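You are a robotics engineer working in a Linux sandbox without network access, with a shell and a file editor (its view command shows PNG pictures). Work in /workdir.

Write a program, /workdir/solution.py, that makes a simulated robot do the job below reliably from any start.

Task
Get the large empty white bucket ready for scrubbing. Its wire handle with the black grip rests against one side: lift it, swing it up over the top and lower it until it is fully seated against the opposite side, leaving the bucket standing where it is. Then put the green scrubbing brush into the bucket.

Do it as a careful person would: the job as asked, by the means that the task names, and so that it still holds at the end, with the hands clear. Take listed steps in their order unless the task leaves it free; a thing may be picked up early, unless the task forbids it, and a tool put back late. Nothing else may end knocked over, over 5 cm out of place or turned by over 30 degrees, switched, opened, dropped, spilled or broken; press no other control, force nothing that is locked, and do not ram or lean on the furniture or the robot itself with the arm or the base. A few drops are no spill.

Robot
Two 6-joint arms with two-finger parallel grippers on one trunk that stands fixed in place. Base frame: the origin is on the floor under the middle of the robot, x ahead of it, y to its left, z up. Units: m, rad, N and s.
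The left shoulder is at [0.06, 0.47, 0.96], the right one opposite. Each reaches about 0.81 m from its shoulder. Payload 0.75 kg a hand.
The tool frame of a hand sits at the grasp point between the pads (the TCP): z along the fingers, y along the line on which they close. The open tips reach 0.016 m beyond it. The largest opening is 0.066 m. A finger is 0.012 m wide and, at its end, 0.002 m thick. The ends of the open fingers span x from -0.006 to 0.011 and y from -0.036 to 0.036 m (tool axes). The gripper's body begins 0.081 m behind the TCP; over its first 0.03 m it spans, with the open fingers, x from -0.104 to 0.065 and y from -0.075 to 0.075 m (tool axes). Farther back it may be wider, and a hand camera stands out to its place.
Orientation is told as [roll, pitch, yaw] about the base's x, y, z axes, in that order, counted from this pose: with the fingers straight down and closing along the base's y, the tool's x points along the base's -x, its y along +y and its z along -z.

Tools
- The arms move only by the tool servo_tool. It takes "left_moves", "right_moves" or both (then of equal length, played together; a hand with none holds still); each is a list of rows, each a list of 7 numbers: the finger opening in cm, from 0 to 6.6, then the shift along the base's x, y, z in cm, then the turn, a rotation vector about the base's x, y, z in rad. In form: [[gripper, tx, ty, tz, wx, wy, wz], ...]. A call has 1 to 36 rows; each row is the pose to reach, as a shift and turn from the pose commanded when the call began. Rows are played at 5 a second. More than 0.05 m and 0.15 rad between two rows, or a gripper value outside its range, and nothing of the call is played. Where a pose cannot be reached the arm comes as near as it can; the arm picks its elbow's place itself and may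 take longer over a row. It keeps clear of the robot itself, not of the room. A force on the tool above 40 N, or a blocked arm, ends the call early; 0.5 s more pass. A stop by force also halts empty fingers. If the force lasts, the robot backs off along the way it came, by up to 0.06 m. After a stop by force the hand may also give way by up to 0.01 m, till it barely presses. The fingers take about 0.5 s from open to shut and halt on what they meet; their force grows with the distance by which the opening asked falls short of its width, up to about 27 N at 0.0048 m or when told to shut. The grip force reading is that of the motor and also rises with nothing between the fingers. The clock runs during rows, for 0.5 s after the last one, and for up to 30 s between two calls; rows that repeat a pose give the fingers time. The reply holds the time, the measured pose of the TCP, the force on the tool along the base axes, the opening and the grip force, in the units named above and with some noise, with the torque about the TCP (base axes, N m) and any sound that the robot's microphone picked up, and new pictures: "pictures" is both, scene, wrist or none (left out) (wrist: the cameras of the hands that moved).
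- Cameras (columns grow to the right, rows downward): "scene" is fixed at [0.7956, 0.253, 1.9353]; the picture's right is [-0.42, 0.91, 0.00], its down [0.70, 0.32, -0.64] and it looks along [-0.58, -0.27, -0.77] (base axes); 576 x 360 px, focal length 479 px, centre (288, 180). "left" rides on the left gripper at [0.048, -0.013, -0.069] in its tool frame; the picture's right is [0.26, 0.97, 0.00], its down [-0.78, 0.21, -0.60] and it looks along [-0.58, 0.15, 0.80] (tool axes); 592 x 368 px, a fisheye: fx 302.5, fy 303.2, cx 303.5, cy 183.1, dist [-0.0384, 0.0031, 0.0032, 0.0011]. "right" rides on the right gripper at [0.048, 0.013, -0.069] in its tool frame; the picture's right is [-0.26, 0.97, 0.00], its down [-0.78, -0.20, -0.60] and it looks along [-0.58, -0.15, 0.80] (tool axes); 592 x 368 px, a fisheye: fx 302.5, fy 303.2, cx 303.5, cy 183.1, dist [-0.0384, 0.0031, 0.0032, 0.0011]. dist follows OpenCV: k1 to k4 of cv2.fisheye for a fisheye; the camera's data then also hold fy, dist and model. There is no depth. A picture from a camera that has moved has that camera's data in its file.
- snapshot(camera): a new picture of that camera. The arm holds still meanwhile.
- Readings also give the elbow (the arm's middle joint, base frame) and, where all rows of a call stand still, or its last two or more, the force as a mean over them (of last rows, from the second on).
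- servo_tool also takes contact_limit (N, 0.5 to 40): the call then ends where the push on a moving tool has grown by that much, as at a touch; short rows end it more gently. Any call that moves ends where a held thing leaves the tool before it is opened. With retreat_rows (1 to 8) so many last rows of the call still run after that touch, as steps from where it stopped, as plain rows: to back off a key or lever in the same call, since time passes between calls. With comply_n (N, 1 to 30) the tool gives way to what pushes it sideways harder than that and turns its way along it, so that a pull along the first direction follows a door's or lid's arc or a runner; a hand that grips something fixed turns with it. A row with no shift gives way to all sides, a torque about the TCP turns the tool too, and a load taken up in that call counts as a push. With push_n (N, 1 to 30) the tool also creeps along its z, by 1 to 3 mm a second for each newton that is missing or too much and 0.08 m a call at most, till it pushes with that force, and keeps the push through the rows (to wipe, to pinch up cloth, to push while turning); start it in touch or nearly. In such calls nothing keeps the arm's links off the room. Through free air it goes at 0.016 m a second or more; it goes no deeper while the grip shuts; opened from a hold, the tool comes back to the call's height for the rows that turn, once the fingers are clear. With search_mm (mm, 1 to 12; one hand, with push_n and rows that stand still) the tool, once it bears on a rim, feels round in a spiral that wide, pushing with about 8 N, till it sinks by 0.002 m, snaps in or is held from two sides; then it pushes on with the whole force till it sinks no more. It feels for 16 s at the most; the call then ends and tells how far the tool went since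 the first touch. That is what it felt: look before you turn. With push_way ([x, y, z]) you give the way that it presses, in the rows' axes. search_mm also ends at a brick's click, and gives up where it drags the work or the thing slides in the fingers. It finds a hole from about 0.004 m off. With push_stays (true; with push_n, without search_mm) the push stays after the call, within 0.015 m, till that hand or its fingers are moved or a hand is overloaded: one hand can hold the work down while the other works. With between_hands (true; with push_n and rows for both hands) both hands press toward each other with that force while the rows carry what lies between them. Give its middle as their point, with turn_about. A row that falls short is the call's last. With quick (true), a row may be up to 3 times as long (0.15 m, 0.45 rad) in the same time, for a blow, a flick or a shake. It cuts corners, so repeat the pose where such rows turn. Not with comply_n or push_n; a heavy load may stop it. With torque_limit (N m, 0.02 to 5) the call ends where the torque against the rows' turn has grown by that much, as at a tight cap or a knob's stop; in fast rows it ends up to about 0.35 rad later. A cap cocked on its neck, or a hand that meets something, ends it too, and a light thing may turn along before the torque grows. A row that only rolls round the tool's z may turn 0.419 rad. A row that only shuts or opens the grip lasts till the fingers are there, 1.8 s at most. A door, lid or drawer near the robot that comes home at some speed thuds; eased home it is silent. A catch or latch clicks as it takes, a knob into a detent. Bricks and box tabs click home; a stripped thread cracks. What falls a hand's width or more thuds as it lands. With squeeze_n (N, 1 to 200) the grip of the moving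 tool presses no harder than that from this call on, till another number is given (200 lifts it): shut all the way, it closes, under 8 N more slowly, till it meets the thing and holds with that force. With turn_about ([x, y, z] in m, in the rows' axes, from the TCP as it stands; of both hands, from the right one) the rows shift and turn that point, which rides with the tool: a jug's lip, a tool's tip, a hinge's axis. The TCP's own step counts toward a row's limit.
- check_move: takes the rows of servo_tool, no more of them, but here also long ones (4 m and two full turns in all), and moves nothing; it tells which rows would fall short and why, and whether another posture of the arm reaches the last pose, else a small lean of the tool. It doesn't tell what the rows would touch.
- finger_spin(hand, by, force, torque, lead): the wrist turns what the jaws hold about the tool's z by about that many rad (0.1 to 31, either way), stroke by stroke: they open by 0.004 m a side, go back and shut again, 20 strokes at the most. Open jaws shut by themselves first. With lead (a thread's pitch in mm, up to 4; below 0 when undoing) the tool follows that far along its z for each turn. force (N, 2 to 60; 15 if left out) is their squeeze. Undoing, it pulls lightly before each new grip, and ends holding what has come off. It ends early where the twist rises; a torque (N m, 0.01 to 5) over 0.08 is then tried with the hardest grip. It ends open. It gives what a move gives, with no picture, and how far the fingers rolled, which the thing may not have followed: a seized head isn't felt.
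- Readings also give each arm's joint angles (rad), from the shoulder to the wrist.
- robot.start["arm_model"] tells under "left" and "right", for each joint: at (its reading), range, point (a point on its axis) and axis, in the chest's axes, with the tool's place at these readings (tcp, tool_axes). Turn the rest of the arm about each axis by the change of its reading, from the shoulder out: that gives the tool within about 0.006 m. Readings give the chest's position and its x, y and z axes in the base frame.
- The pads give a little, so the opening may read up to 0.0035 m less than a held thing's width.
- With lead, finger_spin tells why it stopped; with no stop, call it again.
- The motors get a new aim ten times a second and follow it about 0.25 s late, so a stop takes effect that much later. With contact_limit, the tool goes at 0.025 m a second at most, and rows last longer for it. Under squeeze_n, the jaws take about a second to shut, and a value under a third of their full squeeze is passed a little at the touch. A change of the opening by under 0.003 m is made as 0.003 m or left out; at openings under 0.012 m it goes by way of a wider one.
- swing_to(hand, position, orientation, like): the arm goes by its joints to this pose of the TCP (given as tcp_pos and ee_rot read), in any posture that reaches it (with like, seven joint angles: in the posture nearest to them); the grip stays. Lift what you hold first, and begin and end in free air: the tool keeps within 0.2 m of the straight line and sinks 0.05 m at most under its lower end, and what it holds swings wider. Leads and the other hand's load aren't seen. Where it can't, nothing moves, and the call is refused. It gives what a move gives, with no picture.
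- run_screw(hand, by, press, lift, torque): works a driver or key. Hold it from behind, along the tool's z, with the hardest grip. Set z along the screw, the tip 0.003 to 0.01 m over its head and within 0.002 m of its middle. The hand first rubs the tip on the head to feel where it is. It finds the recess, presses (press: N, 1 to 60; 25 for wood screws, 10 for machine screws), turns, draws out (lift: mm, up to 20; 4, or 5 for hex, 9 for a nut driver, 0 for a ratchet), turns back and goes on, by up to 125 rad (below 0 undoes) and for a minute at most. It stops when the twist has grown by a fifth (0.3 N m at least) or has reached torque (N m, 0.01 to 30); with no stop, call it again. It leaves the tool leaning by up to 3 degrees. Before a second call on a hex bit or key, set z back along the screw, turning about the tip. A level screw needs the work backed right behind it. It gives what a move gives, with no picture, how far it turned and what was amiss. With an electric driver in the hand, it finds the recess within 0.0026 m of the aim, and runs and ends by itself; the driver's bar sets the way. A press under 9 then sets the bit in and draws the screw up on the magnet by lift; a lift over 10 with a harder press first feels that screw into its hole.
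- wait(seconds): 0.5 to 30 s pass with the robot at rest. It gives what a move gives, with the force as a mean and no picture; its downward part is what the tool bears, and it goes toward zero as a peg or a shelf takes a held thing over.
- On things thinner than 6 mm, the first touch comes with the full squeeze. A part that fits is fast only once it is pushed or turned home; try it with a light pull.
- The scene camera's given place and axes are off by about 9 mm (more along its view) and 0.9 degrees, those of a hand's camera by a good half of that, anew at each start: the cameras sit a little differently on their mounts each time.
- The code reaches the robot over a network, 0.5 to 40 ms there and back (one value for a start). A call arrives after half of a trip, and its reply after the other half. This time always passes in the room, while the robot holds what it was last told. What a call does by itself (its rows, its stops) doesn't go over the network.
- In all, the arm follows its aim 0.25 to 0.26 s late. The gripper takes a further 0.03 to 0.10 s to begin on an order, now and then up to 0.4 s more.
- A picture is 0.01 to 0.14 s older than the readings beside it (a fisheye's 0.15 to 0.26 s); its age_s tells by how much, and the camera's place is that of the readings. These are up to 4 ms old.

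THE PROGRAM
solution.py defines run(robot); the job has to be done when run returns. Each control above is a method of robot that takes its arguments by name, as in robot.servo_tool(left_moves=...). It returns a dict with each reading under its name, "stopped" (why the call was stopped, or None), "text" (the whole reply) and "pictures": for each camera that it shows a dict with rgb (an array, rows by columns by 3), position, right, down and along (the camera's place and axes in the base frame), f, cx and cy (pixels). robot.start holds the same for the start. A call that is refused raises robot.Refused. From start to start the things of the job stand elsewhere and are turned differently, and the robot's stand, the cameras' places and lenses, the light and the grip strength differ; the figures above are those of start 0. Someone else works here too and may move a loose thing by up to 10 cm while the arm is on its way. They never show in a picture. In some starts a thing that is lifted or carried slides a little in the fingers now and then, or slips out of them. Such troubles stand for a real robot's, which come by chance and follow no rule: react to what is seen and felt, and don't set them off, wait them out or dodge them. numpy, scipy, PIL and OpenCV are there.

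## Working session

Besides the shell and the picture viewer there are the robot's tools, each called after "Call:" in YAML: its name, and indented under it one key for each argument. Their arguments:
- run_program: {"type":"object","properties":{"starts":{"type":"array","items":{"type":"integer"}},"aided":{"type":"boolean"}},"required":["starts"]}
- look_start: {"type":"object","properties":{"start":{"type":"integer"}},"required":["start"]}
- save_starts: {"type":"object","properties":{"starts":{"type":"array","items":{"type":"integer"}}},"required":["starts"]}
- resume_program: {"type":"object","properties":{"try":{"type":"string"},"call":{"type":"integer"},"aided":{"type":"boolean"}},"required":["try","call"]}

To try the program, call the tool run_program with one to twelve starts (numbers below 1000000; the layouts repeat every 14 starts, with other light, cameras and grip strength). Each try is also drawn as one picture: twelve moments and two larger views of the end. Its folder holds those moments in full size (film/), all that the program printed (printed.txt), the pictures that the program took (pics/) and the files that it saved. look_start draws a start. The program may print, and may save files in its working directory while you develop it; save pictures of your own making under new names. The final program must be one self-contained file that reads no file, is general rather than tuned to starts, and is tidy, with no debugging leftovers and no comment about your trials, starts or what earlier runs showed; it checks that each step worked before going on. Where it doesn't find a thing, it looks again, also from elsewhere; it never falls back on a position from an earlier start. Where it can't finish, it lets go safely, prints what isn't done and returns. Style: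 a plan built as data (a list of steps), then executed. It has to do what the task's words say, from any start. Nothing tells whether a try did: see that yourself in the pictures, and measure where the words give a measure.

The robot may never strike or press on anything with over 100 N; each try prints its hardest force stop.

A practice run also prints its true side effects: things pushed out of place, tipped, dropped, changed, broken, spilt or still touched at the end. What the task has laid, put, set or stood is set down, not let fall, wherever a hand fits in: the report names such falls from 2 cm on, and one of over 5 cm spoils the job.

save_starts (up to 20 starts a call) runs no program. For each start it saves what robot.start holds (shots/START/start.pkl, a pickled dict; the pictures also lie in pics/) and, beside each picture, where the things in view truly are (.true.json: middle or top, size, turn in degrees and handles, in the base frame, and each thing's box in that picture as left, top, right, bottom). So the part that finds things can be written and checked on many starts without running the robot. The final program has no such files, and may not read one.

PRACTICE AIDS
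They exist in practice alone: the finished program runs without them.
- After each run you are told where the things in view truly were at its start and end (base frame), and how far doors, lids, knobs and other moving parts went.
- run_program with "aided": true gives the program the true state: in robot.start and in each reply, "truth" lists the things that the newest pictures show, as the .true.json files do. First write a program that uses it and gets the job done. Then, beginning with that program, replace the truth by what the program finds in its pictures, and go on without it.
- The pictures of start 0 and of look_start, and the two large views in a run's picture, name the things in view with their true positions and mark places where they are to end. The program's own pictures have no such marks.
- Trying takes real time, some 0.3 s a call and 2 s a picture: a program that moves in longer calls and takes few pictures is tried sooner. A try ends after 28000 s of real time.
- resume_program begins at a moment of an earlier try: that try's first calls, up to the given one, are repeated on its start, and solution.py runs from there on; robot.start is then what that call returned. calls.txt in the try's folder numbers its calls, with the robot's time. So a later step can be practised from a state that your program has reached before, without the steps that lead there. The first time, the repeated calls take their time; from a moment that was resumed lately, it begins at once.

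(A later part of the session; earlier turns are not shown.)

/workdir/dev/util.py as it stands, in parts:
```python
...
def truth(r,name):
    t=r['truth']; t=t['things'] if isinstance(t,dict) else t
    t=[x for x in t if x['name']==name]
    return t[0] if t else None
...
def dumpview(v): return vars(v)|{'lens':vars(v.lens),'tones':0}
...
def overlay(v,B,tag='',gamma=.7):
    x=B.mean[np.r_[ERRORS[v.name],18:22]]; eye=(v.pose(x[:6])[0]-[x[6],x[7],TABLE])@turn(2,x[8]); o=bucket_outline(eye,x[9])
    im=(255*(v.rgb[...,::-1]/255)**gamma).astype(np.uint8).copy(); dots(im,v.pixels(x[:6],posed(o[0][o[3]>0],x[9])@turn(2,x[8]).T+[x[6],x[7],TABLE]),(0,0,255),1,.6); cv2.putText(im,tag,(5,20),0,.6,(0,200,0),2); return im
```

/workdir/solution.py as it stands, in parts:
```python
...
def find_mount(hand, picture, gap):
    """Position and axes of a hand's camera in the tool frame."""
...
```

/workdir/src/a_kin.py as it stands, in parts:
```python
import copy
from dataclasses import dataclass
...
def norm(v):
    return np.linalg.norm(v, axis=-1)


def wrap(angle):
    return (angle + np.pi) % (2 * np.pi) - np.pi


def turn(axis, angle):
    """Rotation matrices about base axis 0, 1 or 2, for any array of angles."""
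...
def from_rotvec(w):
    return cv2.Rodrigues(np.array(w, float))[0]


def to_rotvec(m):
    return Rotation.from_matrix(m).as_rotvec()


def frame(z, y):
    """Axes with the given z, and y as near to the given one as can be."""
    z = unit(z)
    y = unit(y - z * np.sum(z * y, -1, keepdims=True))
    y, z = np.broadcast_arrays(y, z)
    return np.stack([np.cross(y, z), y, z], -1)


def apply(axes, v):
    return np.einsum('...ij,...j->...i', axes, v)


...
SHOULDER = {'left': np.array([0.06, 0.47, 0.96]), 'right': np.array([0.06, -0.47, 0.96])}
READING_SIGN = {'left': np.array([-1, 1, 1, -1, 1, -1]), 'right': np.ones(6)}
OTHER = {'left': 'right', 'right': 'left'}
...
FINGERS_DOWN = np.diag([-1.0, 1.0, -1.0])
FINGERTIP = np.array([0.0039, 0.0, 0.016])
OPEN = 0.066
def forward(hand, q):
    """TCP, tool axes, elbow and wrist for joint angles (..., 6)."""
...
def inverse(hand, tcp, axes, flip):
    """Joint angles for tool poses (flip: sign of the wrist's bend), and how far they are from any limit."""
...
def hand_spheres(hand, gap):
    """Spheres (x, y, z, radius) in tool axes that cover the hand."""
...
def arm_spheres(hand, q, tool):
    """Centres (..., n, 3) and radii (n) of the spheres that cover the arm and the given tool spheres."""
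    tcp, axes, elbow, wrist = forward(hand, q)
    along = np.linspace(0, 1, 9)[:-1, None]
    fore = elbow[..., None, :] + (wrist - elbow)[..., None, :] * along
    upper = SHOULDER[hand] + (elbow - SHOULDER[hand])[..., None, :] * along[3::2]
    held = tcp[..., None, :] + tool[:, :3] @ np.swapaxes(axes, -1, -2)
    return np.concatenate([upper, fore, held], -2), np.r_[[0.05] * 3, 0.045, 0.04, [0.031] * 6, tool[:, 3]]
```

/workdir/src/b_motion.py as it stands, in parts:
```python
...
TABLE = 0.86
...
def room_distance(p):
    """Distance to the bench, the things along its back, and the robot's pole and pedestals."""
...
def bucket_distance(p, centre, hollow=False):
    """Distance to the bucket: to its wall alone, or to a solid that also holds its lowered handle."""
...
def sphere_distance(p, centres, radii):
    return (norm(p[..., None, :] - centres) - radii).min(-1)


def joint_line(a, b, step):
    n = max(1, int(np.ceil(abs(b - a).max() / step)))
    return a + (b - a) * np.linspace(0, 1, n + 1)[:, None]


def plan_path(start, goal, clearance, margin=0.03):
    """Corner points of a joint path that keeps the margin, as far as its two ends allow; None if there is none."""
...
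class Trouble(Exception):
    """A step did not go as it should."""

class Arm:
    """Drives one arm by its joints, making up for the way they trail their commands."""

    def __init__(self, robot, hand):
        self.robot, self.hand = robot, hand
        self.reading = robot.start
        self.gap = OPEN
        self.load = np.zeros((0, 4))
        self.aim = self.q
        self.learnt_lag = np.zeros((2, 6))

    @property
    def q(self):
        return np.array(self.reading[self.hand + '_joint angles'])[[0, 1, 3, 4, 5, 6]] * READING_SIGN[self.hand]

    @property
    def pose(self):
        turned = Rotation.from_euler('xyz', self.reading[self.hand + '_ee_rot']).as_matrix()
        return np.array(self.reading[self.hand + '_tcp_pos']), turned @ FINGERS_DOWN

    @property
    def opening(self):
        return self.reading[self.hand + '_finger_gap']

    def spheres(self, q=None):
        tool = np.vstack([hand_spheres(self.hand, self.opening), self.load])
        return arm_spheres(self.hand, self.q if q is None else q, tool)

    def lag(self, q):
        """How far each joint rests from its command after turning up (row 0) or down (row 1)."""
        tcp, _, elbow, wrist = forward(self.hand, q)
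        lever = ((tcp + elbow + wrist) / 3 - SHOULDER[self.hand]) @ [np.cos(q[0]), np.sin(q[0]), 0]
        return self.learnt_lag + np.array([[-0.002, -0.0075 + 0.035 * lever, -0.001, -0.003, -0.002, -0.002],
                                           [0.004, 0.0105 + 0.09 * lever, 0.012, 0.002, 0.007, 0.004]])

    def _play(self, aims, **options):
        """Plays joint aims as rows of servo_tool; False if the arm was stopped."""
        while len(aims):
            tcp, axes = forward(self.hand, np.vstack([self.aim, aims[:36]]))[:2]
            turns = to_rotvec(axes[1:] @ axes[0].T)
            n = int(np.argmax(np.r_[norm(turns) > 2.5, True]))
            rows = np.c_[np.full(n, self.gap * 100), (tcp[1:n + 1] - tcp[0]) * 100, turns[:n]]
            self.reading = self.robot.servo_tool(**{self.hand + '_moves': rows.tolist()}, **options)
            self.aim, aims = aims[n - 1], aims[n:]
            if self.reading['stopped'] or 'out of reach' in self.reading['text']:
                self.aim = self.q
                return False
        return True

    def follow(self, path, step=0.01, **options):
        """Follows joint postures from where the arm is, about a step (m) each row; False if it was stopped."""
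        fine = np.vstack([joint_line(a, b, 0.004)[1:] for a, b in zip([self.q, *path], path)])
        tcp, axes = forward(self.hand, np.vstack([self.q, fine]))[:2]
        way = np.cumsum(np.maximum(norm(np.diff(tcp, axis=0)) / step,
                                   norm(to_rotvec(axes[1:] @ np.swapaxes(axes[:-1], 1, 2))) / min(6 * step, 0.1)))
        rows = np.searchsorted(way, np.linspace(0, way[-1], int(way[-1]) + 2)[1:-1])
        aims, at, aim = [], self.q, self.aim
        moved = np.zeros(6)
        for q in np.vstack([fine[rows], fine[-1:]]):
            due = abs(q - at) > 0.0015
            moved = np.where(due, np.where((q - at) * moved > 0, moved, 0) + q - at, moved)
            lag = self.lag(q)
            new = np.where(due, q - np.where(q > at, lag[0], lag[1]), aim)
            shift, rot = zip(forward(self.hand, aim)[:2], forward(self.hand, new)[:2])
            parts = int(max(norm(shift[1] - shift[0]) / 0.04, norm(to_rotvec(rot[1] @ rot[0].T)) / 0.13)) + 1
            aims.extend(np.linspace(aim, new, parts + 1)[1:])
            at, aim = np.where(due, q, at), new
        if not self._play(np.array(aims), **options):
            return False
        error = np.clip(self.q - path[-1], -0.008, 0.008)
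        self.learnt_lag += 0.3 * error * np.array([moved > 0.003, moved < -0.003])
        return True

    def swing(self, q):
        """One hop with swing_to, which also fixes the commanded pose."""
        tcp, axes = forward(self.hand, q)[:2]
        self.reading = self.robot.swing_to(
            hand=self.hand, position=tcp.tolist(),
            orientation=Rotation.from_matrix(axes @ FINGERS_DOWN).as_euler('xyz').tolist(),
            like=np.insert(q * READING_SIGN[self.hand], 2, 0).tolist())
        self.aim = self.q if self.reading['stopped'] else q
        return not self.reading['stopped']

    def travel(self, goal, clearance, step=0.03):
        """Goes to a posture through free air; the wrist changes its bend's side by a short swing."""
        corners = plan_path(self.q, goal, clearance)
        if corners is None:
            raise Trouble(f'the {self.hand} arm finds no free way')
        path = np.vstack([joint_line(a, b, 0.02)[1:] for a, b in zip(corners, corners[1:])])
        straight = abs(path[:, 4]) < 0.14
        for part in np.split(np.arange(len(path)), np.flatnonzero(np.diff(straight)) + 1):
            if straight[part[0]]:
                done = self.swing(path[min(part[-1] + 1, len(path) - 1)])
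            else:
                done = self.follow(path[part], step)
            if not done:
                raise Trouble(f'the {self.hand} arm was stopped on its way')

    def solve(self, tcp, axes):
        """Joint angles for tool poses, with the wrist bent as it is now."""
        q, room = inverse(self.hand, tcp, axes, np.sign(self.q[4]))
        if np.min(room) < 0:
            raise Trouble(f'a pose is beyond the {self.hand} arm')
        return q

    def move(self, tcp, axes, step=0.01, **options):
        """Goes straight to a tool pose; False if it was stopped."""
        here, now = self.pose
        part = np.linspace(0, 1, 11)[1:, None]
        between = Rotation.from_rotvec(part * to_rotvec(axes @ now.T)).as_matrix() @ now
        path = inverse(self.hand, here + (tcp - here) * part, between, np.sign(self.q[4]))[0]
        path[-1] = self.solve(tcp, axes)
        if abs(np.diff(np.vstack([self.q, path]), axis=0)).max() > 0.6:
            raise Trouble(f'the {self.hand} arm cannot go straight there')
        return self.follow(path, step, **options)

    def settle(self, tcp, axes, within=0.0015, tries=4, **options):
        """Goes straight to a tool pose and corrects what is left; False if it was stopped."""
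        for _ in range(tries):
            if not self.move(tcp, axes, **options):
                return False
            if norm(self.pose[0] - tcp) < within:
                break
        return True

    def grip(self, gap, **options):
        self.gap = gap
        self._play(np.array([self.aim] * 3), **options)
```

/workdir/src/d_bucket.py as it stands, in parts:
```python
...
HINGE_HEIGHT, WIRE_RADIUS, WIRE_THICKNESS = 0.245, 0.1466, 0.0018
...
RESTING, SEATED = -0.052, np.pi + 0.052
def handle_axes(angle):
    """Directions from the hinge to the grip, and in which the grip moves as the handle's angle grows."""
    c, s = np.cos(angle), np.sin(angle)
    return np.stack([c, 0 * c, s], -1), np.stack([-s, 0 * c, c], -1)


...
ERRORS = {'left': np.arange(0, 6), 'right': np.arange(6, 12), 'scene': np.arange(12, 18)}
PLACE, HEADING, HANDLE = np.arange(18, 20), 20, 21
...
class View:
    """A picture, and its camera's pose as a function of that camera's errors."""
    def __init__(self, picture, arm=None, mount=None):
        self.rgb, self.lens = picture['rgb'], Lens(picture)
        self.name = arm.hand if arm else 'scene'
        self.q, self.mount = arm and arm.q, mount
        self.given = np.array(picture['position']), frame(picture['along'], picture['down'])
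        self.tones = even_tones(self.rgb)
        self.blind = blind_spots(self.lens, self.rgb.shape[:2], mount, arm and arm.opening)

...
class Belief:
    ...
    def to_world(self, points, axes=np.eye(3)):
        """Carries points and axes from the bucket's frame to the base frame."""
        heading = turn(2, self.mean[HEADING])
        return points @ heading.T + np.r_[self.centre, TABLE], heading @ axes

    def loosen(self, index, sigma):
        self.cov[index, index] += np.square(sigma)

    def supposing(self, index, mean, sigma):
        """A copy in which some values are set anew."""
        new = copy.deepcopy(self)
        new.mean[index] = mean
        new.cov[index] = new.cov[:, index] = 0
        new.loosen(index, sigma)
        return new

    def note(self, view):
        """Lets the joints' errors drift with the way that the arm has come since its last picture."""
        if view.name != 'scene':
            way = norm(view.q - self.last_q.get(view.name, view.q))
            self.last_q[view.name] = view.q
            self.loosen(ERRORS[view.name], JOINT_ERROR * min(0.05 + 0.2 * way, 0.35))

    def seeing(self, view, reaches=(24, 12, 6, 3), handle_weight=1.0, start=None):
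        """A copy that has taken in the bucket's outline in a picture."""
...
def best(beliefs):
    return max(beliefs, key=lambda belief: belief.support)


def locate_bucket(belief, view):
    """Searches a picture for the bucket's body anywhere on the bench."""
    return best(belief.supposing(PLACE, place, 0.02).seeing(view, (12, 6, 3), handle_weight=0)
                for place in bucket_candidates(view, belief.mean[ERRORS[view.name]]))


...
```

```bash
cd /workdir; python3 - <<'EOF'
s=open('src/b_motion.py').read()
a=s.index("class Arm:")
s=s[:a]+'''class Arm:
    """Drives one arm by its joints, making up for the errors of their readings and for the way they trail."""

    def __init__(self, robot, hand):
        self.robot, self.hand = robot, hand
        self.reading = robot.start
        self.error = np.zeros(6)
        self.learnt_lag = np.zeros((2, 6))
        self.home = self.aim = self.read_q
        self.gap = OPEN
        self.load = np.zeros((0, 4))

    @property
    def read_q(self):
        return np.array(self.reading[self.hand + '_joint angles'])[[0, 1, 3, 4, 5, 6]] * READING_SIGN[self.hand]

    @property
    def q(self):
        return self.read_q + self.error

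    @property
    def pose(self):
        return forward(self.hand, self.q)[:2]

    @property
    def opening(self):
        return self.reading[self.hand + '_finger_gap']

    def spheres(self, q=None):
        tool = np.vstack([hand_spheres(self.hand, self.opening), self.load])
        return arm_spheres(self.hand, self.q if q is None else q, tool)

    def lag(self, q):
        """How far each joint rests from its command after turning up (row 0) or down (row 1)."""
        tcp, _, elbow, wrist = forward(self.hand, q)
        lever = ((tcp + elbow + wrist) / 3 - SHOULDER[self.hand]) @ [np.cos(q[0]), np.sin(q[0]), 0]
        return self.learnt_lag + np.array([[-0.002, -0.0075 + 0.035 * lever, -0.001, -0.003, -0.002, -0.002],
                                           [0.004, 0.0105 + 0.09 * lever, 0.012, 0.002, 0.007, 0.004]])

    def _play(self, aims, gaps, **options):
        """Plays joint aims as rows of servo_tool; False if the arm was stopped."""
        while len(aims):
            tcp, axes = forward(self.hand, np.vstack([self.aim, aims[:36]]))[:2]
            turns = to_rotvec(axes[1:] @ axes[0].T)
            n = int(np.argmax(np.r_[norm(turns) > 2.5, True]))
            rows = np.c_[np.clip(gaps[:n] * 100, 0, 6.6), (tcp[1:n + 1] - tcp[0]) * 100, turns[:n]]
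            self.reading = self.robot.servo_tool(**{self.hand + '_moves': rows.tolist()}, **options)
            self.aim, self.gap, aims, gaps = aims[n - 1], gaps[n - 1], aims[n:], gaps[n:]
            if self.reading['stopped'] or 'out of reach' in self.reading['text']:
                self.aim = self.read_q
                return False
        return True

    def follow(self, path, step=0.01, gaps=None, **options):
        """Follows postures (and finger openings) by about a step (m) each row; False if it was stopped."""
        gaps = np.full(len(path), self.gap) if gaps is None else gaps
        corners = np.vstack([np.r_[self.read_q, self.gap], np.c_[path - self.error, gaps]])
        fine = np.vstack([corners[:1]] + [joint_line(a, b, 0.003)[1:] for a, b in zip(corners, corners[1:])])
        tcp, axes = forward(self.hand, fine[:, :6])[:2]
        turns = norm(to_rotvec(axes[1:] @ np.swapaxes(axes[:-1], 1, 2)))
        way = np.cumsum(np.maximum(norm(np.diff(tcp, axis=0)) / step, turns / min(6 * step, 0.1)))
        rows = fine[np.r_[1 + np.searchsorted(way, np.linspace(0, way[-1], int(way[-1]) + 2)[1:-1]), -1]]
        aims, at, aim, moved = [], self.read_q, np.r_[self.aim, self.gap], np.zeros(6)
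        for row in rows:
            q, lag = row[:6], self.lag(row[:6])
            due = abs(q - at) > 0.0015
            moved = np.where(due, np.where((q - at) * moved > 0, moved, 0) + q - at, moved)
            new = np.r_[np.where(due, q - np.where(q > at, lag[0], lag[1]), aim[:6]), row[6]]
            tcp, axes = forward(self.hand, [aim[:6], new[:6]])[:2]
            parts = int(max(norm(tcp[1] - tcp[0]) / 0.04, norm(to_rotvec(axes[1] @ axes[0].T)) / 0.13)) + 1
            aims.extend(np.linspace(aim, new, parts + 1)[1:])
            at, aim = np.where(due, q, at), new
        aims = np.array(aims)
        if not self._play(aims[:, :6], aims[:, 6], **options):
            return False
        left_over = np.clip(self.read_q - rows[-1, :6], -0.008, 0.008)
        self.learnt_lag += 0.3 * left_over * np.array([moved > 0.003, moved < -0.003])
        return True

    def swing(self, q):
        """One short hop with swing_to, which also fixes the commanded pose; False if it was stopped."""
        q = q - self.error
        tcp, axes = forward(self.hand, q)[:2]
        self.reading = self.robot.swing_to(
            hand=self.hand, position=tcp.tolist(),
            orientation=Rotation.from_matrix(axes @ FINGERS_DOWN).as_euler('xyz').tolist(),
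            like=np.insert(q * READING_SIGN[self.hand], 2, 0).tolist())
        self.aim = self.read_q if self.reading['stopped'] else q
        return not self.reading['stopped']

    def travel(self, goal, clearance, step=0.03):
        """Goes to a posture through free air; where the wrist is nearly straight, it swings."""
        corners = plan_path(self.q, goal, clearance)
        if corners is None:
            raise Trouble(f'the {self.hand} arm finds no free way')
        path = np.vstack([joint_line(a, b, 0.02)[1:] for a, b in zip(corners, corners[1:])])
        straight = abs(path[:, 4] - self.error[4]) < 0.1
        for part in np.split(np.arange(len(path)), np.flatnonzero(np.diff(straight)) + 1):
            if straight[part[0]]:
                done = self.swing(path[min(part[-1] + 1, len(path) - 1)])
            else:
                done = self.follow(path[part], step)
            if not done or abs(self.q - path[part[-1]]).max() > 0.2:
                raise Trouble(f'the {self.hand} arm was stopped on its way')

    def trace(self, tcp, axes, step=0.01, gaps=None, **options):
        """Follows tool poses that lie close together, with the wrist bent as it is now."""
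        path, room = inverse(self.hand, tcp, axes, np.sign(self.q[4]))
        if room.min() < -0.05 or abs(np.diff(np.vstack([self.q, path]), axis=0)).max() > 0.6:
            raise Trouble(f'a pose is beyond the {self.hand} arm')
        if not self.follow(path, step, gaps, **options):
            raise Trouble(f'the {self.hand} arm was stopped')

    def move(self, tcp, axes, step=0.01, within=None):
        """Goes straight to a tool pose; with a tolerance, it corrects what is left a few times."""
        for _ in range(3):
            here, now = self.pose
            part = np.linspace(0, 1, 11)[1:, None]
            between = Rotation.from_rotvec(part * to_rotvec(axes @ now.T)).as_matrix() @ now
            self.trace(here + (tcp - here) * part, between, step)
            if within is None or norm(self.pose[0] - tcp) < within:
                break

    def grip(self, gap, **options):
        self._play(np.array([self.aim] * 3), np.full(3, gap), **options)
'''
open('src/b_motion.py','w').write(s)
s=open('src/d_bucket.py').read()
s=s.replace("arm and arm.q, mount","arm and arm.read_q, mount")
open('src/d_bucket.py','w').write(s)
EOF
cat > src/e_swing.py <<'EOF'


# ----------------------------------------------------------------------------
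# Swinging the handle: the wire lies on one finger while the hand rolls with it
# ----------------------------------------------------------------------------
PASSING_RIM, WELL_IN, NARROW = 0.1442, 0.134, 0.016


@dataclass
class Swing:
    """Which hand takes which half of the wire; ends holds, for the first and the last pose, the place on the
    wire (rad from the grip) and the fingers' slant toward the hinge."""
    hand: str
    side: int
    flip: int
    ends: np.ndarray

    def shape(self, angle):
        done = np.clip((angle - 0.5) / (np.pi - 1.0), 0, 1)[..., None]
        return np.moveaxis(self.ends[..., 0, :] * (1 - done) + self.ends[..., 1, :] * done, -1, 0)

    def angle_at(self, height, far):
        """Handle angle at which the wire is so high above the hinge where the finger bears it."""
        angle = np.arcsin(height / (WIRE_RADIUS * np.cos(self.ends[int(far), 0])))
        return np.pi - angle if far else angle

    def pose(self, angle, below=0.0, back=0.0, deeper=0.0):
        """TCP, tool axes (bucket's frame) and finger opening that bear the handle at these angles."""
        angle = np.asarray(angle, float)
        place, slant = self.shape(angle)
        outward, onward = handle_axes(angle)

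        def toward(azimuth):
            return np.cos(azimuth)[..., None] * outward + np.sin(azimuth)[..., None] * self.side * Y

        height = WIRE_RADIUS * np.cos(place) * np.sin(angle)
        radius = np.interp(height, [0.028, 0.044], [PASSING_RIM - deeper, WELL_IN]) + 0.005 * abs(np.sin(slant))
        gap = np.interp(abs(angle - np.pi / 2), [0.3, 0.8], [NARROW, OPEN])
        offset = (gap / 2 + WIRE_THICKNESS - below) * np.clip((np.pi / 2 - angle) / 0.2, -1, 1)
        tip = HINGE_HEIGHT * Z + radius[..., None] * toward(place) + offset[..., None] * onward
        axes = frame(-toward(place + slant), -self.side * onward)
        return tip - apply(axes, FINGERTIP + np.multiply.outer(back, Z)), axes, gap


def choose_swing(belief):
    """The way to swing the handle that keeps best inside an arm's limits and nearest to square on the wire."""
    end = np.array([(place, slant) for place in (0.5, 0.7, 0.9, 1.1) for slant in (-0.3, 0, 0.3, 0.55)])
    ends = np.array([(first, last) for first in end for last in end])
    awkward = (abs(ends - [0.7, 0]) @ [0.6, 0.5]) @ [1, 0.7]
    angles = np.r_[RESTING, np.linspace(RESTING, SEATED, 18), SEATED]
    back = np.r_[0.06, np.zeros(18), 0.04]
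    options = []
    for hand, side, flip in itertools.product(OTHER, (-1, 1), (-1, 1)):
        tcp, axes, _ = Swing(hand, side, flip, ends[:, None]).pose(angles, back=back)
        q, room = inverse(hand, *belief.to_world(tcp, axes), flip)
        centres, radii = arm_spheres(hand, q, hand_spheres(hand, OPEN)[:12])
        clear = (np.minimum(room_distance(centres), bucket_distance(centres, belief.centre)) - radii).min((1, 2))
        room = room.min(1)
        fits = (room > 0.03) & (clear > 0.008) & (abs(np.diff(q, axis=1)).max((1, 2)) < 0.7)
        score = 4 * np.minimum(room, 0.25) + 40 * np.minimum(clear, 0.025) - awkward + 0.1 * flip
        options += [(score[i], Swing(hand, side, flip, ends[i])) for i in np.flatnonzero(fits)]
    if not options:
        raise Trouble('neither arm can follow the handle all the way')
    return max(options, key=lambda option: option[0])[1]
EOF
sed -i 's/^import copy$/import copy\nimport itertools/' src/a_kin.py
cat > src/g_job.py <<'EOF'


# ----------------------------------------------------------------------------
# The job
# ----------------------------------------------------------------------------
class Job:
    def __init__(self, robot):
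        self.robot = robot
        self.arms = {hand: Arm(robot, hand) for hand in OTHER}
        self.mounts = {hand: find_mount(hand, robot.start['pictures'][hand], arm.opening)
                       for hand, arm in self.arms.items()}
        self.belief = Belief()
        self.swing = None
        self.deeper = 0.0
        self.brush = None

    # Seeing ------------------------------------------------------------------

    def picture(self, name):
        reading = self.robot.wait(seconds=0.5)
        for arm in self.arms.values():
            arm.reading = reading
        picture = self.robot.snapshot(camera=name)['pictures'][name]
        if name == 'scene':
            return View(picture)
        arm = self.arms[name]
        if arm.opening > OPEN - 0.002 and self.mounts[name][1] < 0.9:
            self.mounts[name] = max(self.mounts[name], find_mount(name, picture, arm.opening), key=lambda m: m[1])
        view = View(picture, arm, self.mounts[name][0])
        self.belief.note(view)
        return view

    def believe(self, belief):
        self.belief = belief
        for hand, arm in self.arms.items():
            arm.error = belief.mean[ERRORS[hand]]

    def look_at_bucket(self, hand, angles=(), reaches=(24, 12, 6, 3)):
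        """Corrects the belief from a hand's picture, with the handle near one of these angles; False if unseen."""
        view = self.picture(hand)
        self.belief.loosen(np.r_[PLACE, HEADING], [0.001, 0.001, 0.005])
        guesses = [self.belief.supposing(HANDLE, angle, 0.01 if angle in (RESTING, SEATED) else 0.08)
                   for angle in angles]
        found = best(guess.seeing(view, reaches) for guess in guesses or [self.belief])
        if found.quality < 0.42:
            return False
        self.believe(found)
        return True

    # Moving ------------------------------------------------------------------

    def clearance(self, hand):
        """A function that tells how far an arm, at given joint angles, keeps from everything."""
        others = self.arms[OTHER[hand]].spheres()

        def distance(q):
            centres, radii = self.arms[hand].spheres(q)
            return (np.minimum.reduce([room_distance(centres), bucket_distance(centres, self.belief.centre),
                                       sphere_distance(centres, *others)]) - radii).min(-1)
        return distance

    def travel(self, hand, q):
        self.arms[hand].travel(q, self.clearance(hand))

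    def park(self, hand):
        if abs(self.arms[hand].q - self.arms[hand].home).max() > 0.15:
            self.travel(hand, self.arms[hand].home)

    def aim_camera(self, hand, target, azimuth, distance, height):
        """Brings a hand's camera to about this side of a target, and points it there; False if it can't."""
        spread = np.array(list(itertools.product([0, -0.25, 0.25, -0.5, 0.5], [0, -0.06, 0.06, 0.12], [0, -0.06])))
        eyes = target + turn(2, azimuth + spread[:, 0])[..., 0] * (distance + spread[:, 1:2]) + (height + spread[:, 2:]) * Z
        position, axes = self.mounts[hand][0]
        cameras = frame(target - eyes, X + Y)[:, None] @ turn(2, np.arange(0, 2 * np.pi, 0.13)) @ turn(0, -0.15)
        tools = cameras @ axes.T
        q, room = inverse(hand, eyes[:, None] - tools @ position, tools, 1)
        cost = 0.3 * norm(q - self.arms[hand].q) + (abs(spread) @ [1.0, 4, 4])[:, None]
        usable = (room > 0.15) & (self.clearance(hand)(q) > 0.06)
        if usable.any():
            self.travel(hand, q[usable][cost[usable].argmin()])
        return usable.any()

    def overlook_bucket(self, hand, azimuth):
        return self.aim_camera(hand, np.r_[self.belief.centre, TABLE + HINGE_HEIGHT], azimuth, 0.26, 0.3)

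    def wire_pose(self, angle, **changes):
        return self.belief.to_world(*self.swing.pose(angle, deeper=self.deeper, **changes)[:2])

    def sweep(self, start, end, step=0.007):
        angles = np.linspace(start, end, int(abs(end - start) / 0.03) + 2)[1:]
        self.arms[self.swing.hand].trace(*self.wire_pose(angles), step, self.swing.pose(angles)[2])

    # Steps -------------------------------------------------------------------

    def get_ready(self):
        for arm in self.arms.values():
            arm.swing(arm.q)

    def find_bucket(self):
        seen = locate_bucket(self.belief.supposing(HEADING, np.pi, 0.5), self.picture('scene'))
        if seen.quality > 0.5:
            self.believe(seen)
        near = min(OTHER, key=lambda hand: norm(SHOULDER[hand][:2] - self.belief.centre))
        for hand, swerve in ((near, 0.3), (OTHER[near], 0.5), (near, 1.4), (OTHER[near], 1.4)):
            self.park(OTHER[hand])
            if not self.overlook_bucket(hand, np.pi - swerve * np.sign(SHOULDER[hand][1])):
                continue
            view = self.picture(hand)
            body = locate_bucket(self.belief, view)
            seen, lead = orient_bucket(self.belief, view, body)
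            if seen.quality > 0.5:
                self.believe(seen)
                if lead > 12:
                    return
        raise Trouble('the bucket and its handle were not found')

    def reach_under_wire(self):
        self.swing = choose_swing(self.belief)
        hand, arm = self.swing.hand, self.arms[self.swing.hand]
        self.park(OTHER[hand])
        azimuth = self.belief.mean[HEADING] + self.swing.side * self.swing.ends[0, 0]
        if self.overlook_bucket(hand, azimuth) and not self.look_at_bucket(hand, reaches=(40, 20, 8, 3)):
            raise Trouble('the bucket is not where it was')
        q, room = inverse(hand, *self.wire_pose(RESTING, below=-0.01, back=0.07), self.swing.flip)
        self.travel(hand, q)
        for back in (0.03, 0.008, 0.0):
            if not self.look_at_bucket(hand):
                raise Trouble('the bucket is not where it was')
            arm.move(*self.wire_pose(RESTING, below=0.01, back=back), within=0.003 if back else 0.001)

    def lift_handle(self):
        hand, raised = self.swing.hand, self.swing.angle_at(0.046, far=False)
        self.look_at_bucket(hand, reaches=(8, 3))
        self.arms[hand].move(*self.wire_pose(RESTING, below=0.003), within=0.001)
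        self.sweep(RESTING, raised, step=0.004)
        self.look_at_bucket(hand, (RESTING, raised))
        if self.belief.mean[HANDLE] < raised / 2:
            self.deeper += 0.002
            raise Trouble('the handle did not come up')

    def swing_over(self):
        stops = [self.swing.angle_at(0.046, far=False), 1.1, 1.9, self.swing.angle_at(0.046, far=True)]
        for start, end in zip(stops, stops[1:]):
            self.sweep(start, end)
            self.look_at_bucket(self.swing.hand, (RESTING, end, SEATED))
            if self.belief.mean[HANDLE] < 0.2:
                raise Trouble('the handle slipped back')

    def lower_handle(self):
        hand, arm = self.swing.hand, self.arms[self.swing.hand]
        stops = [self.swing.angle_at(height, far=True) for height in (0.046, 0.029)] + [SEATED]
        self.deeper = 0.0
        for start, end in zip(stops, stops[1:]):
            self.sweep(start, end, step=0.004)
            self.look_at_bucket(hand, (end, SEATED))
            arm.move(*self.wire_pose(end), within=0.001)
        arm.move(*self.wire_pose(SEATED, below=0.01))
        arm.move(*self.wire_pose(SEATED, below=0.01, back=0.04))
EOF
cat > dev/wrap.py <<'EOF'

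LOG=[]; LAST={}
class Spy:
    def __init__(s,robot): s._r=robot; s.start=robot.start; s.Refused=robot.Refused; LAST['r']=robot.start
    def __getattr__(s,k):
        def f(**kw):
            r=getattr(s._r,k)(**kw); LAST['r']=r
            if r.get('stopped') or 'out of reach' in r['text']: print('   !!',k,r['stopped'],[l for l in r['text'].split('\n') if 'reach' in l][:2])
            return r
        return f
def tr():
    r=LAST['r']
    if 'truth' not in r: return ''
    hd,bk=truth(r,'bucket handle'),truth(r,'bucket')
    return (' | psi %.2f'%np.radians(90-hd['now']) if hd else '')+(' %s %.0f t%d'%(bk['centre'][:2],(bk['yaw']-90)%360,bk['tilt']) if bk else '')
_pic=Job.picture
def picture(s,name):
    v=_pic(s,name); LAST['v']=v; LOG.append((dumpview(v),copy.deepcopy(vars(s.belief)),LAST['r'].get('truth'),LAST.get('step'))); return v
Job.picture=picture
_seeing=Belief.seeing
def report(s,tag):
    v=LAST['v']; B=s.belief; cv2.imwrite('fit%02d.jpg'%(len(LOG)-1),overlay(v,B,'        '+tag)); tips=''
    if v.name!='scene':
        A=s.arms[v.name]; p,R=A.pose; T=np.array([p+R@[xx,y*A.opening/2,.016] for y in (1,-1) for xx in(-.001,.004,.0088)])-[*B.centre,TABLE]; T=T[np.argsort(T[:,2])][:3]
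        tips='tip r %.1f z %.1f'%(norm(T[:,:2]).min()*1000,T[1,2]*1000)
    print('%2d %-7s q %.2f'%(len(LOG)-1,tag,B.quality),v.name[0],(B.mean[ERRORS[v.name]]*1000).round(),tips,'psi %.2f'%B.mean[HANDLE],B.centre,'%.0f'%(np.degrees(B.mean[HEADING])%360),tr())
_look=Job.look_at_bucket
def look(s,*a,**k):
    ok=_look(s,*a,**k); report(s,'look' if ok else 'UNSEEN'); return ok
Job.look_at_bucket=look
_or=orient_bucket
def orient_bucket(*a):
    b,lead=_or(*a); print('   orient q %.2f lead %.0f'%(b.quality,lead)); return b,lead
def savelog(): pickle.dump(LOG,open('log.pkl','wb'))
EOF
cat > dev/e7.py <<'EOF'
def run(robot):
    J=Job(Spy(robot))
    try:
        for f in (J.get_ready,J.find_bucket,J.reach_under_wire,J.lift_handle,J.swing_over,J.lower_handle):
            LAST['step']=f.__name__; f()
            if f==J.find_bucket: report(J,'found')
            if f==J.reach_under_wire: print(J.swing.hand,J.swing.side,J.swing.flip,J.swing.ends.ravel(),[m[1] for m in J.mounts.values()])
        J.look_at_bucket(J.swing.hand,(SEATED,2.9))
    except Trouble as e: print('TROUBLE',e)
    savelog()
EOF
cat > dev/mk.sh <<'EOF'
#!/bin/bash
cd /workdir; cat src/[a-y]_*.py dev/util.py dev/wrap.py "$@" > solution.py; python3 -m py_compile solution.py
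EOF
chmod +x dev/mk.sh; dev/mk.sh dev/e7.py
```

```text
(no output)
```

Call:
run_program:
  starts: [0,13]
  aided: true

```text
start 0: the program ran to its end; ended at 3 s after 4 calls; force stops 0; side effects: none; picture: runs/017_start0/film.png
truly, at the start (base frame, m): bucket handle middle [0.325, -0.165, 1.098], turned to 93.0 degrees (shut 93.0, open -93.0); scrubbing brush middle [0.365, 0.089, 0.902], turned -65.0 degrees; bucket middle [0.458, -0.17, 0.992], turned -92.0 degrees; wooden spoon middle [0.481, 0.48, 0.868], turned 88.0 degrees
truly, at the end (base frame, m): bucket handle middle [0.325, -0.165, 1.098], turned to 93.0 degrees (shut 93.0, open -93.0); scrubbing brush middle [0.365, 0.089, 0.902], turned -65.0 degrees; bucket middle [0.458, -0.17, 0.992], turned -92.0 degrees; wooden spoon middle [0.481, 0.48, 0.868], turned 88.0 degrees
truly, parts that move: bucket handle turns from 93 (shut) to -93 (open) degrees: 93 at the start, 93 to 93 on the way, 93 at the end
TROUBLE the bucket and its handle were not found

start 13: the program ran to its end; ended at 3 s after 4 calls; force stops 0; side effects: none; picture: runs/017_start13/film.png
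truly, at the start (base frame, m): bucket handle middle [0.399, -0.108, 1.098], turned to 93.0 degrees (shut 93.0, open -93.0); scrubbing brush middle [0.41, 0.336, 0.902], turned 101.0 degrees; bucket middle [0.46, 0.01, 0.992], turned -27.0 degrees; wooden spoon middle [0.545, 0.589, 0.868], turned 88.0 degrees; bench burner knob middle [0.632, 0.428, 0.923], turned to 0.0 degrees (shut 0.0, open 160.0)
truly, at the end (base frame, m): bucket handle middle [0.399, -0.108, 1.098], turned to 93.0 degrees (shut 93.0, open -93.0); scrubbing brush middle [0.41, 0.336, 0.902], turned 101.0 degrees; bucket middle [0.46, 0.01, 0.992], turned -27.0 degrees; wooden spoon middle [0.545, 0.589, 0.868], turned 88.0 degrees; bench burner knob middle [0.632, 0.428, 0.923], turned to 0.0 degrees (shut 0.0, open 160.0)
truly, parts that move: bucket handle turns from 93 (shut) to -93 (open) degrees: 93 at the start, 93 to 93 on the way, 93 at the end; bench burner knob turns from 0 (shut) to 160 (open) degrees: 0 at the start, 0 to 0 on the way, 0 at the end
TROUBLE the bucket and its handle were not found
```

```bash
cd /workdir; sed -i 's/along\[3::2\]/along[5::2]/; s/np.r_\[\[0.05\] \* 3, 0.045/np.r_[0.05, 0.05, 0.045/' src/a_kin.py; dev/mk.sh dev/e7.py
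```

```text
(no output)
```

Call:
run_program:
  starts: [0,13]
  aided: true

```text
start 0: the program ran to its end; ended at 46 s after 35 calls; force stops 0; side effects: none; picture: runs/018_start0/film.png
truly, at the start (base frame, m): bucket handle middle [0.325, -0.165, 1.098], turned to 93.0 degrees (shut 93.0, open -93.0); scrubbing brush middle [0.365, 0.089, 0.902], turned -65.0 degrees; bucket middle [0.458, -0.17, 0.992], turned -92.0 degrees; wooden spoon middle [0.481, 0.48, 0.868], turned 88.0 degrees
truly, at the end (base frame, m): bucket handle middle [0.477, -0.172, 1.237], turned to -7.9 degrees (shut 93.0, open -93.0); scrubbing brush middle [0.365, 0.089, 0.902], turned -65.0 degrees; bucket middle [0.459, -0.171, 0.992], turned -91.0 degrees; wooden spoon middle [0.481, 0.48, 0.868], turned 88.0 degrees
truly, parts that move: bucket handle turns from 93 (shut) to -93 (open) degrees: 93 at the start, -7.9 to 93 on the way, -7.9 at the end; bench burner knob turns from 0 (shut) to 160 (open) degrees: 0 at the start, 0 to 0 on the way, 0 at the end
   orient q 0.66 lead 33
 1 found   q 0.66 r [ -1. -11. -10.  -5.  -2.   3.] tip r 223.0 z 470.2 psi -0.05 [ 0.457 -0.174] 179  | psi -0.05 [0.458, -0.17] 178 t0
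 2 look    q 0.65 r [ -1.  -6. -21. -10.   2.  14.] tip r 225.2 z 461.5 psi -0.05 [ 0.458 -0.175] 178  | psi -0.05 [0.458, -0.17] 178 t0
 3 look    q 0.57 r [  3.  16. -19.  -2. -15.   5.] tip r 221.6 z 235.6 psi -0.05 [ 0.465 -0.169] 178  | psi -0.05 [0.458, -0.17] 178 t0
 4 look    q 0.59 r [  4.  14. -15.  -5. -14.   5.] tip r 173.1 z 224.5 psi -0.05 [ 0.466 -0.17 ] 178  | psi -0.05 [0.458, -0.17] 178 t0
 5 look    q 0.56 r [  4.  15. -13.  -6. -12.   9.] tip r 152.7 z 228.2 psi -0.05 [ 0.466 -0.169] 178  | psi -0.05 [0.458, -0.17] 178 t0
right 1 1 [ 0.5 -0.3  1.1  0.3] [np.float64(0.898618929996481), np.float64(0.8885938013161816)]
 6 look    q 0.52 r [  3.  16. -13.  -8.  -9.  10.] tip r 142.4 z 229.7 psi -0.05 [ 0.466 -0.169] 178  | psi -0.05 [0.458, -0.17] 178 t0
 7 look    q 0.60 r [  1.  16. -16.  -4. -19.   3.] tip r 125.8 z 288.0 psi 0.39 [ 0.466 -0.168] 177  | psi 0.39 [0.458, -0.17] 178 t0
 8 look    q 0.66 r [ -3.  11. -20.  -9.  -6.  16.] tip r 98.0 z 341.4 psi 1.11 [ 0.466 -0.168] 178  | psi 1.10 [0.459, -0.171] 178 t0
 9 look    q 0.69 r [ -6.  17. -23.   3.  -5.   5.] tip r 110.8 z 322.0 psi -0.05 [ 0.466 -0.167] 177  | psi 1.71 [0.459, -0.171] 179 t0
TROUBLE the handle slipped back

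start 13: the program ran to its end; ended at 67 s after 53 calls; force stops 0; side effects: none; picture: runs/018_start13/film.png
truly, at the start (base frame, m): bucket handle middle [0.399, -0.108, 1.098], turned to 93.0 degrees (shut 93.0, open -93.0); scrubbing brush middle [0.41, 0.336, 0.902], turned 101.0 degrees; bucket middle [0.46, 0.01, 0.992], turned -27.0 degrees; wooden spoon middle [0.545, 0.589, 0.868], turned 88.0 degrees; bench burner knob middle [0.632, 0.428, 0.923], turned to 0.0 degrees (shut 0.0, open 160.0)
truly, at the end (base frame, m): bucket handle middle [0.524, 0.13, 1.098], turned to -93.0 degrees (shut 93.0, open -93.0); scrubbing brush middle [0.41, 0.336, 0.902], turned 101.0 degrees; bucket middle [0.459, 0.014, 0.992], turned -30.0 degrees; bench burner spark button middle [0.634, 0.32, 0.923], slid to -0.0 (shut 0.0, open 0.006)
truly, parts that move: bucket handle turns from 93 (shut) to -93 (open) degrees: 93 at the start, -93 to 93 on the way, -93 at the end; bench burner knob turns from 0 (shut) to 160 (open) degrees: 0 at the start, 0 to 0 on the way, 0 at the end; bench burner spark button slides from 0 (shut) to 6 (open) mm: -0 at the start, -0 to -0 on the way, -0 at the end
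   orient q 0.61 lead 17
 1 found   q 0.61 l [  1. -18. -13. -10.   0. -15.] tip r 220.9 z 463.1 psi -0.05 [0.454 0.009] 242  | psi -0.05 [0.46, 0.01] 243 t0
 2 look    q 0.63 l [ -0. -13. -10.  -1.  -8. -14.] tip r 227.9 z 451.1 psi -0.05 [0.458 0.009] 242  | psi -0.05 [0.46, 0.01] 243 t0
 3 look    q 0.61 l [-11. -11.  -1.  12. -28. -26.] tip r 226.3 z 247.7 psi -0.05 [0.463 0.014] 243  | psi -0.05 [0.46, 0.01] 243 t0
 4 look    q 0.59 l [-13.  -8.  -3.  12. -22. -30.] tip r 175.2 z 229.4 psi -0.05 [0.464 0.015] 243  | psi -0.05 [0.46, 0.01] 243 t0
 5 look    q 0.58 l [-13.  -8.  -3.  10. -20. -32.] tip r 152.6 z 230.1 psi -0.05 [0.464 0.015] 243  | psi -0.05 [0.46, 0.01] 243 t0
left -1 1 [0.9 0.  0.7 0. ] [np.float64(0.8799536330635661), np.float64(0.7509358438208936)]
 6 look    q 0.59 l [-13.  -9.  -1.   7. -23. -33.] tip r 144.0 z 231.8 psi -0.05 [0.465 0.014] 243  | psi -0.05 [0.46, 0.01] 243 t0
 7 look    q 0.66 l [-12.  -8.  -1.  19. -22. -37.] tip r 125.3 z 289.6 psi 0.54 [0.466 0.013] 242  | psi 0.53 [0.46, 0.012] 242 t0
 8 look    q 0.62 l [-11.  -2.  -4.  27. -25. -38.] tip r 103.1 z 323.9 psi 1.09 [0.465 0.015] 241  | psi 1.10 [0.46, 0.013] 240 t0
 9 look    q 0.64 l [-12.  -0. -14.  37.  -7. -46.] tip r 97.1 z 339.0 psi 1.86 [0.464 0.019] 241  | psi 1.87 [0.459, 0.014] 240 t0
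10 look    q 0.63 l [ -3.   4.  -9.  30. -17. -42.] tip r 131.7 z 282.6 psi 2.76 [0.465 0.016] 240  | psi 2.77 [0.459, 0.014] 240 t0
11 look    q 0.60 l [ -3.   5.  -9.  28. -20. -37.] tip r 139.3 z 271.7 psi 2.87 [0.464 0.016] 240  | psi 2.88 [0.459, 0.014] 240 t0
12 look    q 0.57 l [ -4.   8.  -8.  27. -22. -35.] tip r 143.4 z 237.2 psi 3.19 [0.465 0.017] 240  | psi 3.19 [0.459, 0.014] 240 t0
13 look    q 0.64 l [ -3.   9.  -8.  30. -20. -40.] tip r 185.1 z 229.0 psi 3.19 [0.465 0.016] 240  | psi 3.19 [0.459, 0.014] 240 t0
```

```bash
cd /workdir; cat runs/018_start0/printed.txt runs/018_start13/printed.txt
```

```text
   orient q 0.66 lead 33
 1 found   q 0.66 r [ -1. -11. -10.  -5.  -2.   3.] tip r 223.0 z 470.2 psi -0.05 [ 0.457 -0.174] 179  | psi -0.05 [0.458, -0.17] 178 t0
 2 look    q 0.65 r [ -1.  -6. -21. -10.   2.  14.] tip r 225.2 z 461.5 psi -0.05 [ 0.458 -0.175] 178  | psi -0.05 [0.458, -0.17] 178 t0
 3 look    q 0.57 r [  3.  16. -19.  -2. -15.   5.] tip r 221.6 z 235.6 psi -0.05 [ 0.465 -0.169] 178  | psi -0.05 [0.458, -0.17] 178 t0
 4 look    q 0.59 r [  4.  14. -15.  -5. -14.   5.] tip r 173.1 z 224.5 psi -0.05 [ 0.466 -0.17 ] 178  | psi -0.05 [0.458, -0.17] 178 t0
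 5 look    q 0.56 r [  4.  15. -13.  -6. -12.   9.] tip r 152.7 z 228.2 psi -0.05 [ 0.466 -0.169] 178  | psi -0.05 [0.458, -0.17] 178 t0
right 1 1 [ 0.5 -0.3  1.1  0.3] [np.float64(0.898618929996481), np.float64(0.8885938013161816)]
 6 look    q 0.52 r [  3.  16. -13.  -8.  -9.  10.] tip r 142.4 z 229.7 psi -0.05 [ 0.466 -0.169] 178  | psi -0.05 [0.458, -0.17] 178 t0
 7 look    q 0.60 r [  1.  16. -16.  -4. -19.   3.] tip r 125.8 z 288.0 psi 0.39 [ 0.466 -0.168] 177  | psi 0.39 [0.458, -0.17] 178 t0
 8 look    q 0.66 r [ -3.  11. -20.  -9.  -6.  16.] tip r 98.0 z 341.4 psi 1.11 [ 0.466 -0.168] 178  | psi 1.10 [0.459, -0.171] 178 t0
 9 look    q 0.69 r [ -6.  17. -23.   3.  -5.   5.] tip r 110.8 z 322.0 psi -0.05 [ 0.466 -0.167] 177  | psi 1.71 [0.459, -0.171] 179 t0
TROUBLE the handle slipped back
   orient q 0.61 lead 17
 1 found   q 0.61 l [  1. -18. -13. -10.   0. -15.] tip r 220.9 z 463.1 psi -0.05 [0.454 0.009] 242  | psi -0.05 [0.46, 0.01] 243 t0
 2 look    q 0.63 l [ -0. -13. -10.  -1.  -8. -14.] tip r 227.9 z 451.1 psi -0.05 [0.458 0.009] 242  | psi -0.05 [0.46, 0.01] 243 t0
 3 look    q 0.61 l [-11. -11.  -1.  12. -28. -26.] tip r 226.3 z 247.7 psi -0.05 [0.463 0.014] 243  | psi -0.05 [0.46, 0.01] 243 t0
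 4 look    q 0.59 l [-13.  -8.  -3.  12. -22. -30.] tip r 175.2 z 229.4 psi -0.05 [0.464 0.015] 243  | psi -0.05 [0.46, 0.01] 243 t0
 5 look    q 0.58 l [-13.  -8.  -3.  10. -20. -32.] tip r 152.6 z 230.1 psi -0.05 [0.464 0.015] 243  | psi -0.05 [0.46, 0.01] 243 t0
left -1 1 [0.9 0.  0.7 0. ] [np.float64(0.8799536330635661), np.float64(0.7509358438208936)]
 6 look    q 0.59 l [-13.  -9.  -1.   7. -23. -33.] tip r 144.0 z 231.8 psi -0.05 [0.465 0.014] 243  | psi -0.05 [0.46, 0.01] 243 t0
 7 look    q 0.66 l [-12.  -8.  -1.  19. -22. -37.] tip r 125.3 z 289.6 psi 0.54 [0.466 0.013] 242  | psi 0.53 [0.46, 0.012] 242 t0
 8 look    q 0.62 l [-11.  -2.  -4.  27. -25. -38.] tip r 103.1 z 323.9 psi 1.09 [0.465 0.015] 241  | psi 1.10 [0.46, 0.013] 240 t0
 9 look    q 0.64 l [-12.  -0. -14.  37.  -7. -46.] tip r 97.1 z 339.0 psi 1.86 [0.464 0.019] 241  | psi 1.87 [0.459, 0.014] 240 t0
10 look    q 0.63 l [ -3.   4.  -9.  30. -17. -42.] tip r 131.7 z 282.6 psi 2.76 [0.465 0.016] 240  | psi 2.77 [0.459, 0.014] 240 t0
11 look    q 0.60 l [ -3.   5.  -9.  28. -20. -37.] tip r 139.3 z 271.7 psi 2.87 [0.464 0.016] 240  | psi 2.88 [0.459, 0.014] 240 t0
12 look    q 0.57 l [ -4.   8.  -8.  27. -22. -35.] tip r 143.4 z 237.2 psi 3.19 [0.465 0.017] 240  | psi 3.19 [0.459, 0.014] 240 t0
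13 look    q 0.64 l [ -3.   9.  -8.  30. -20. -40.] tip r 185.1 z 229.0 psi 3.19 [0.465 0.016] 240  | psi 3.19 [0.459, 0.014] 240 t0
```

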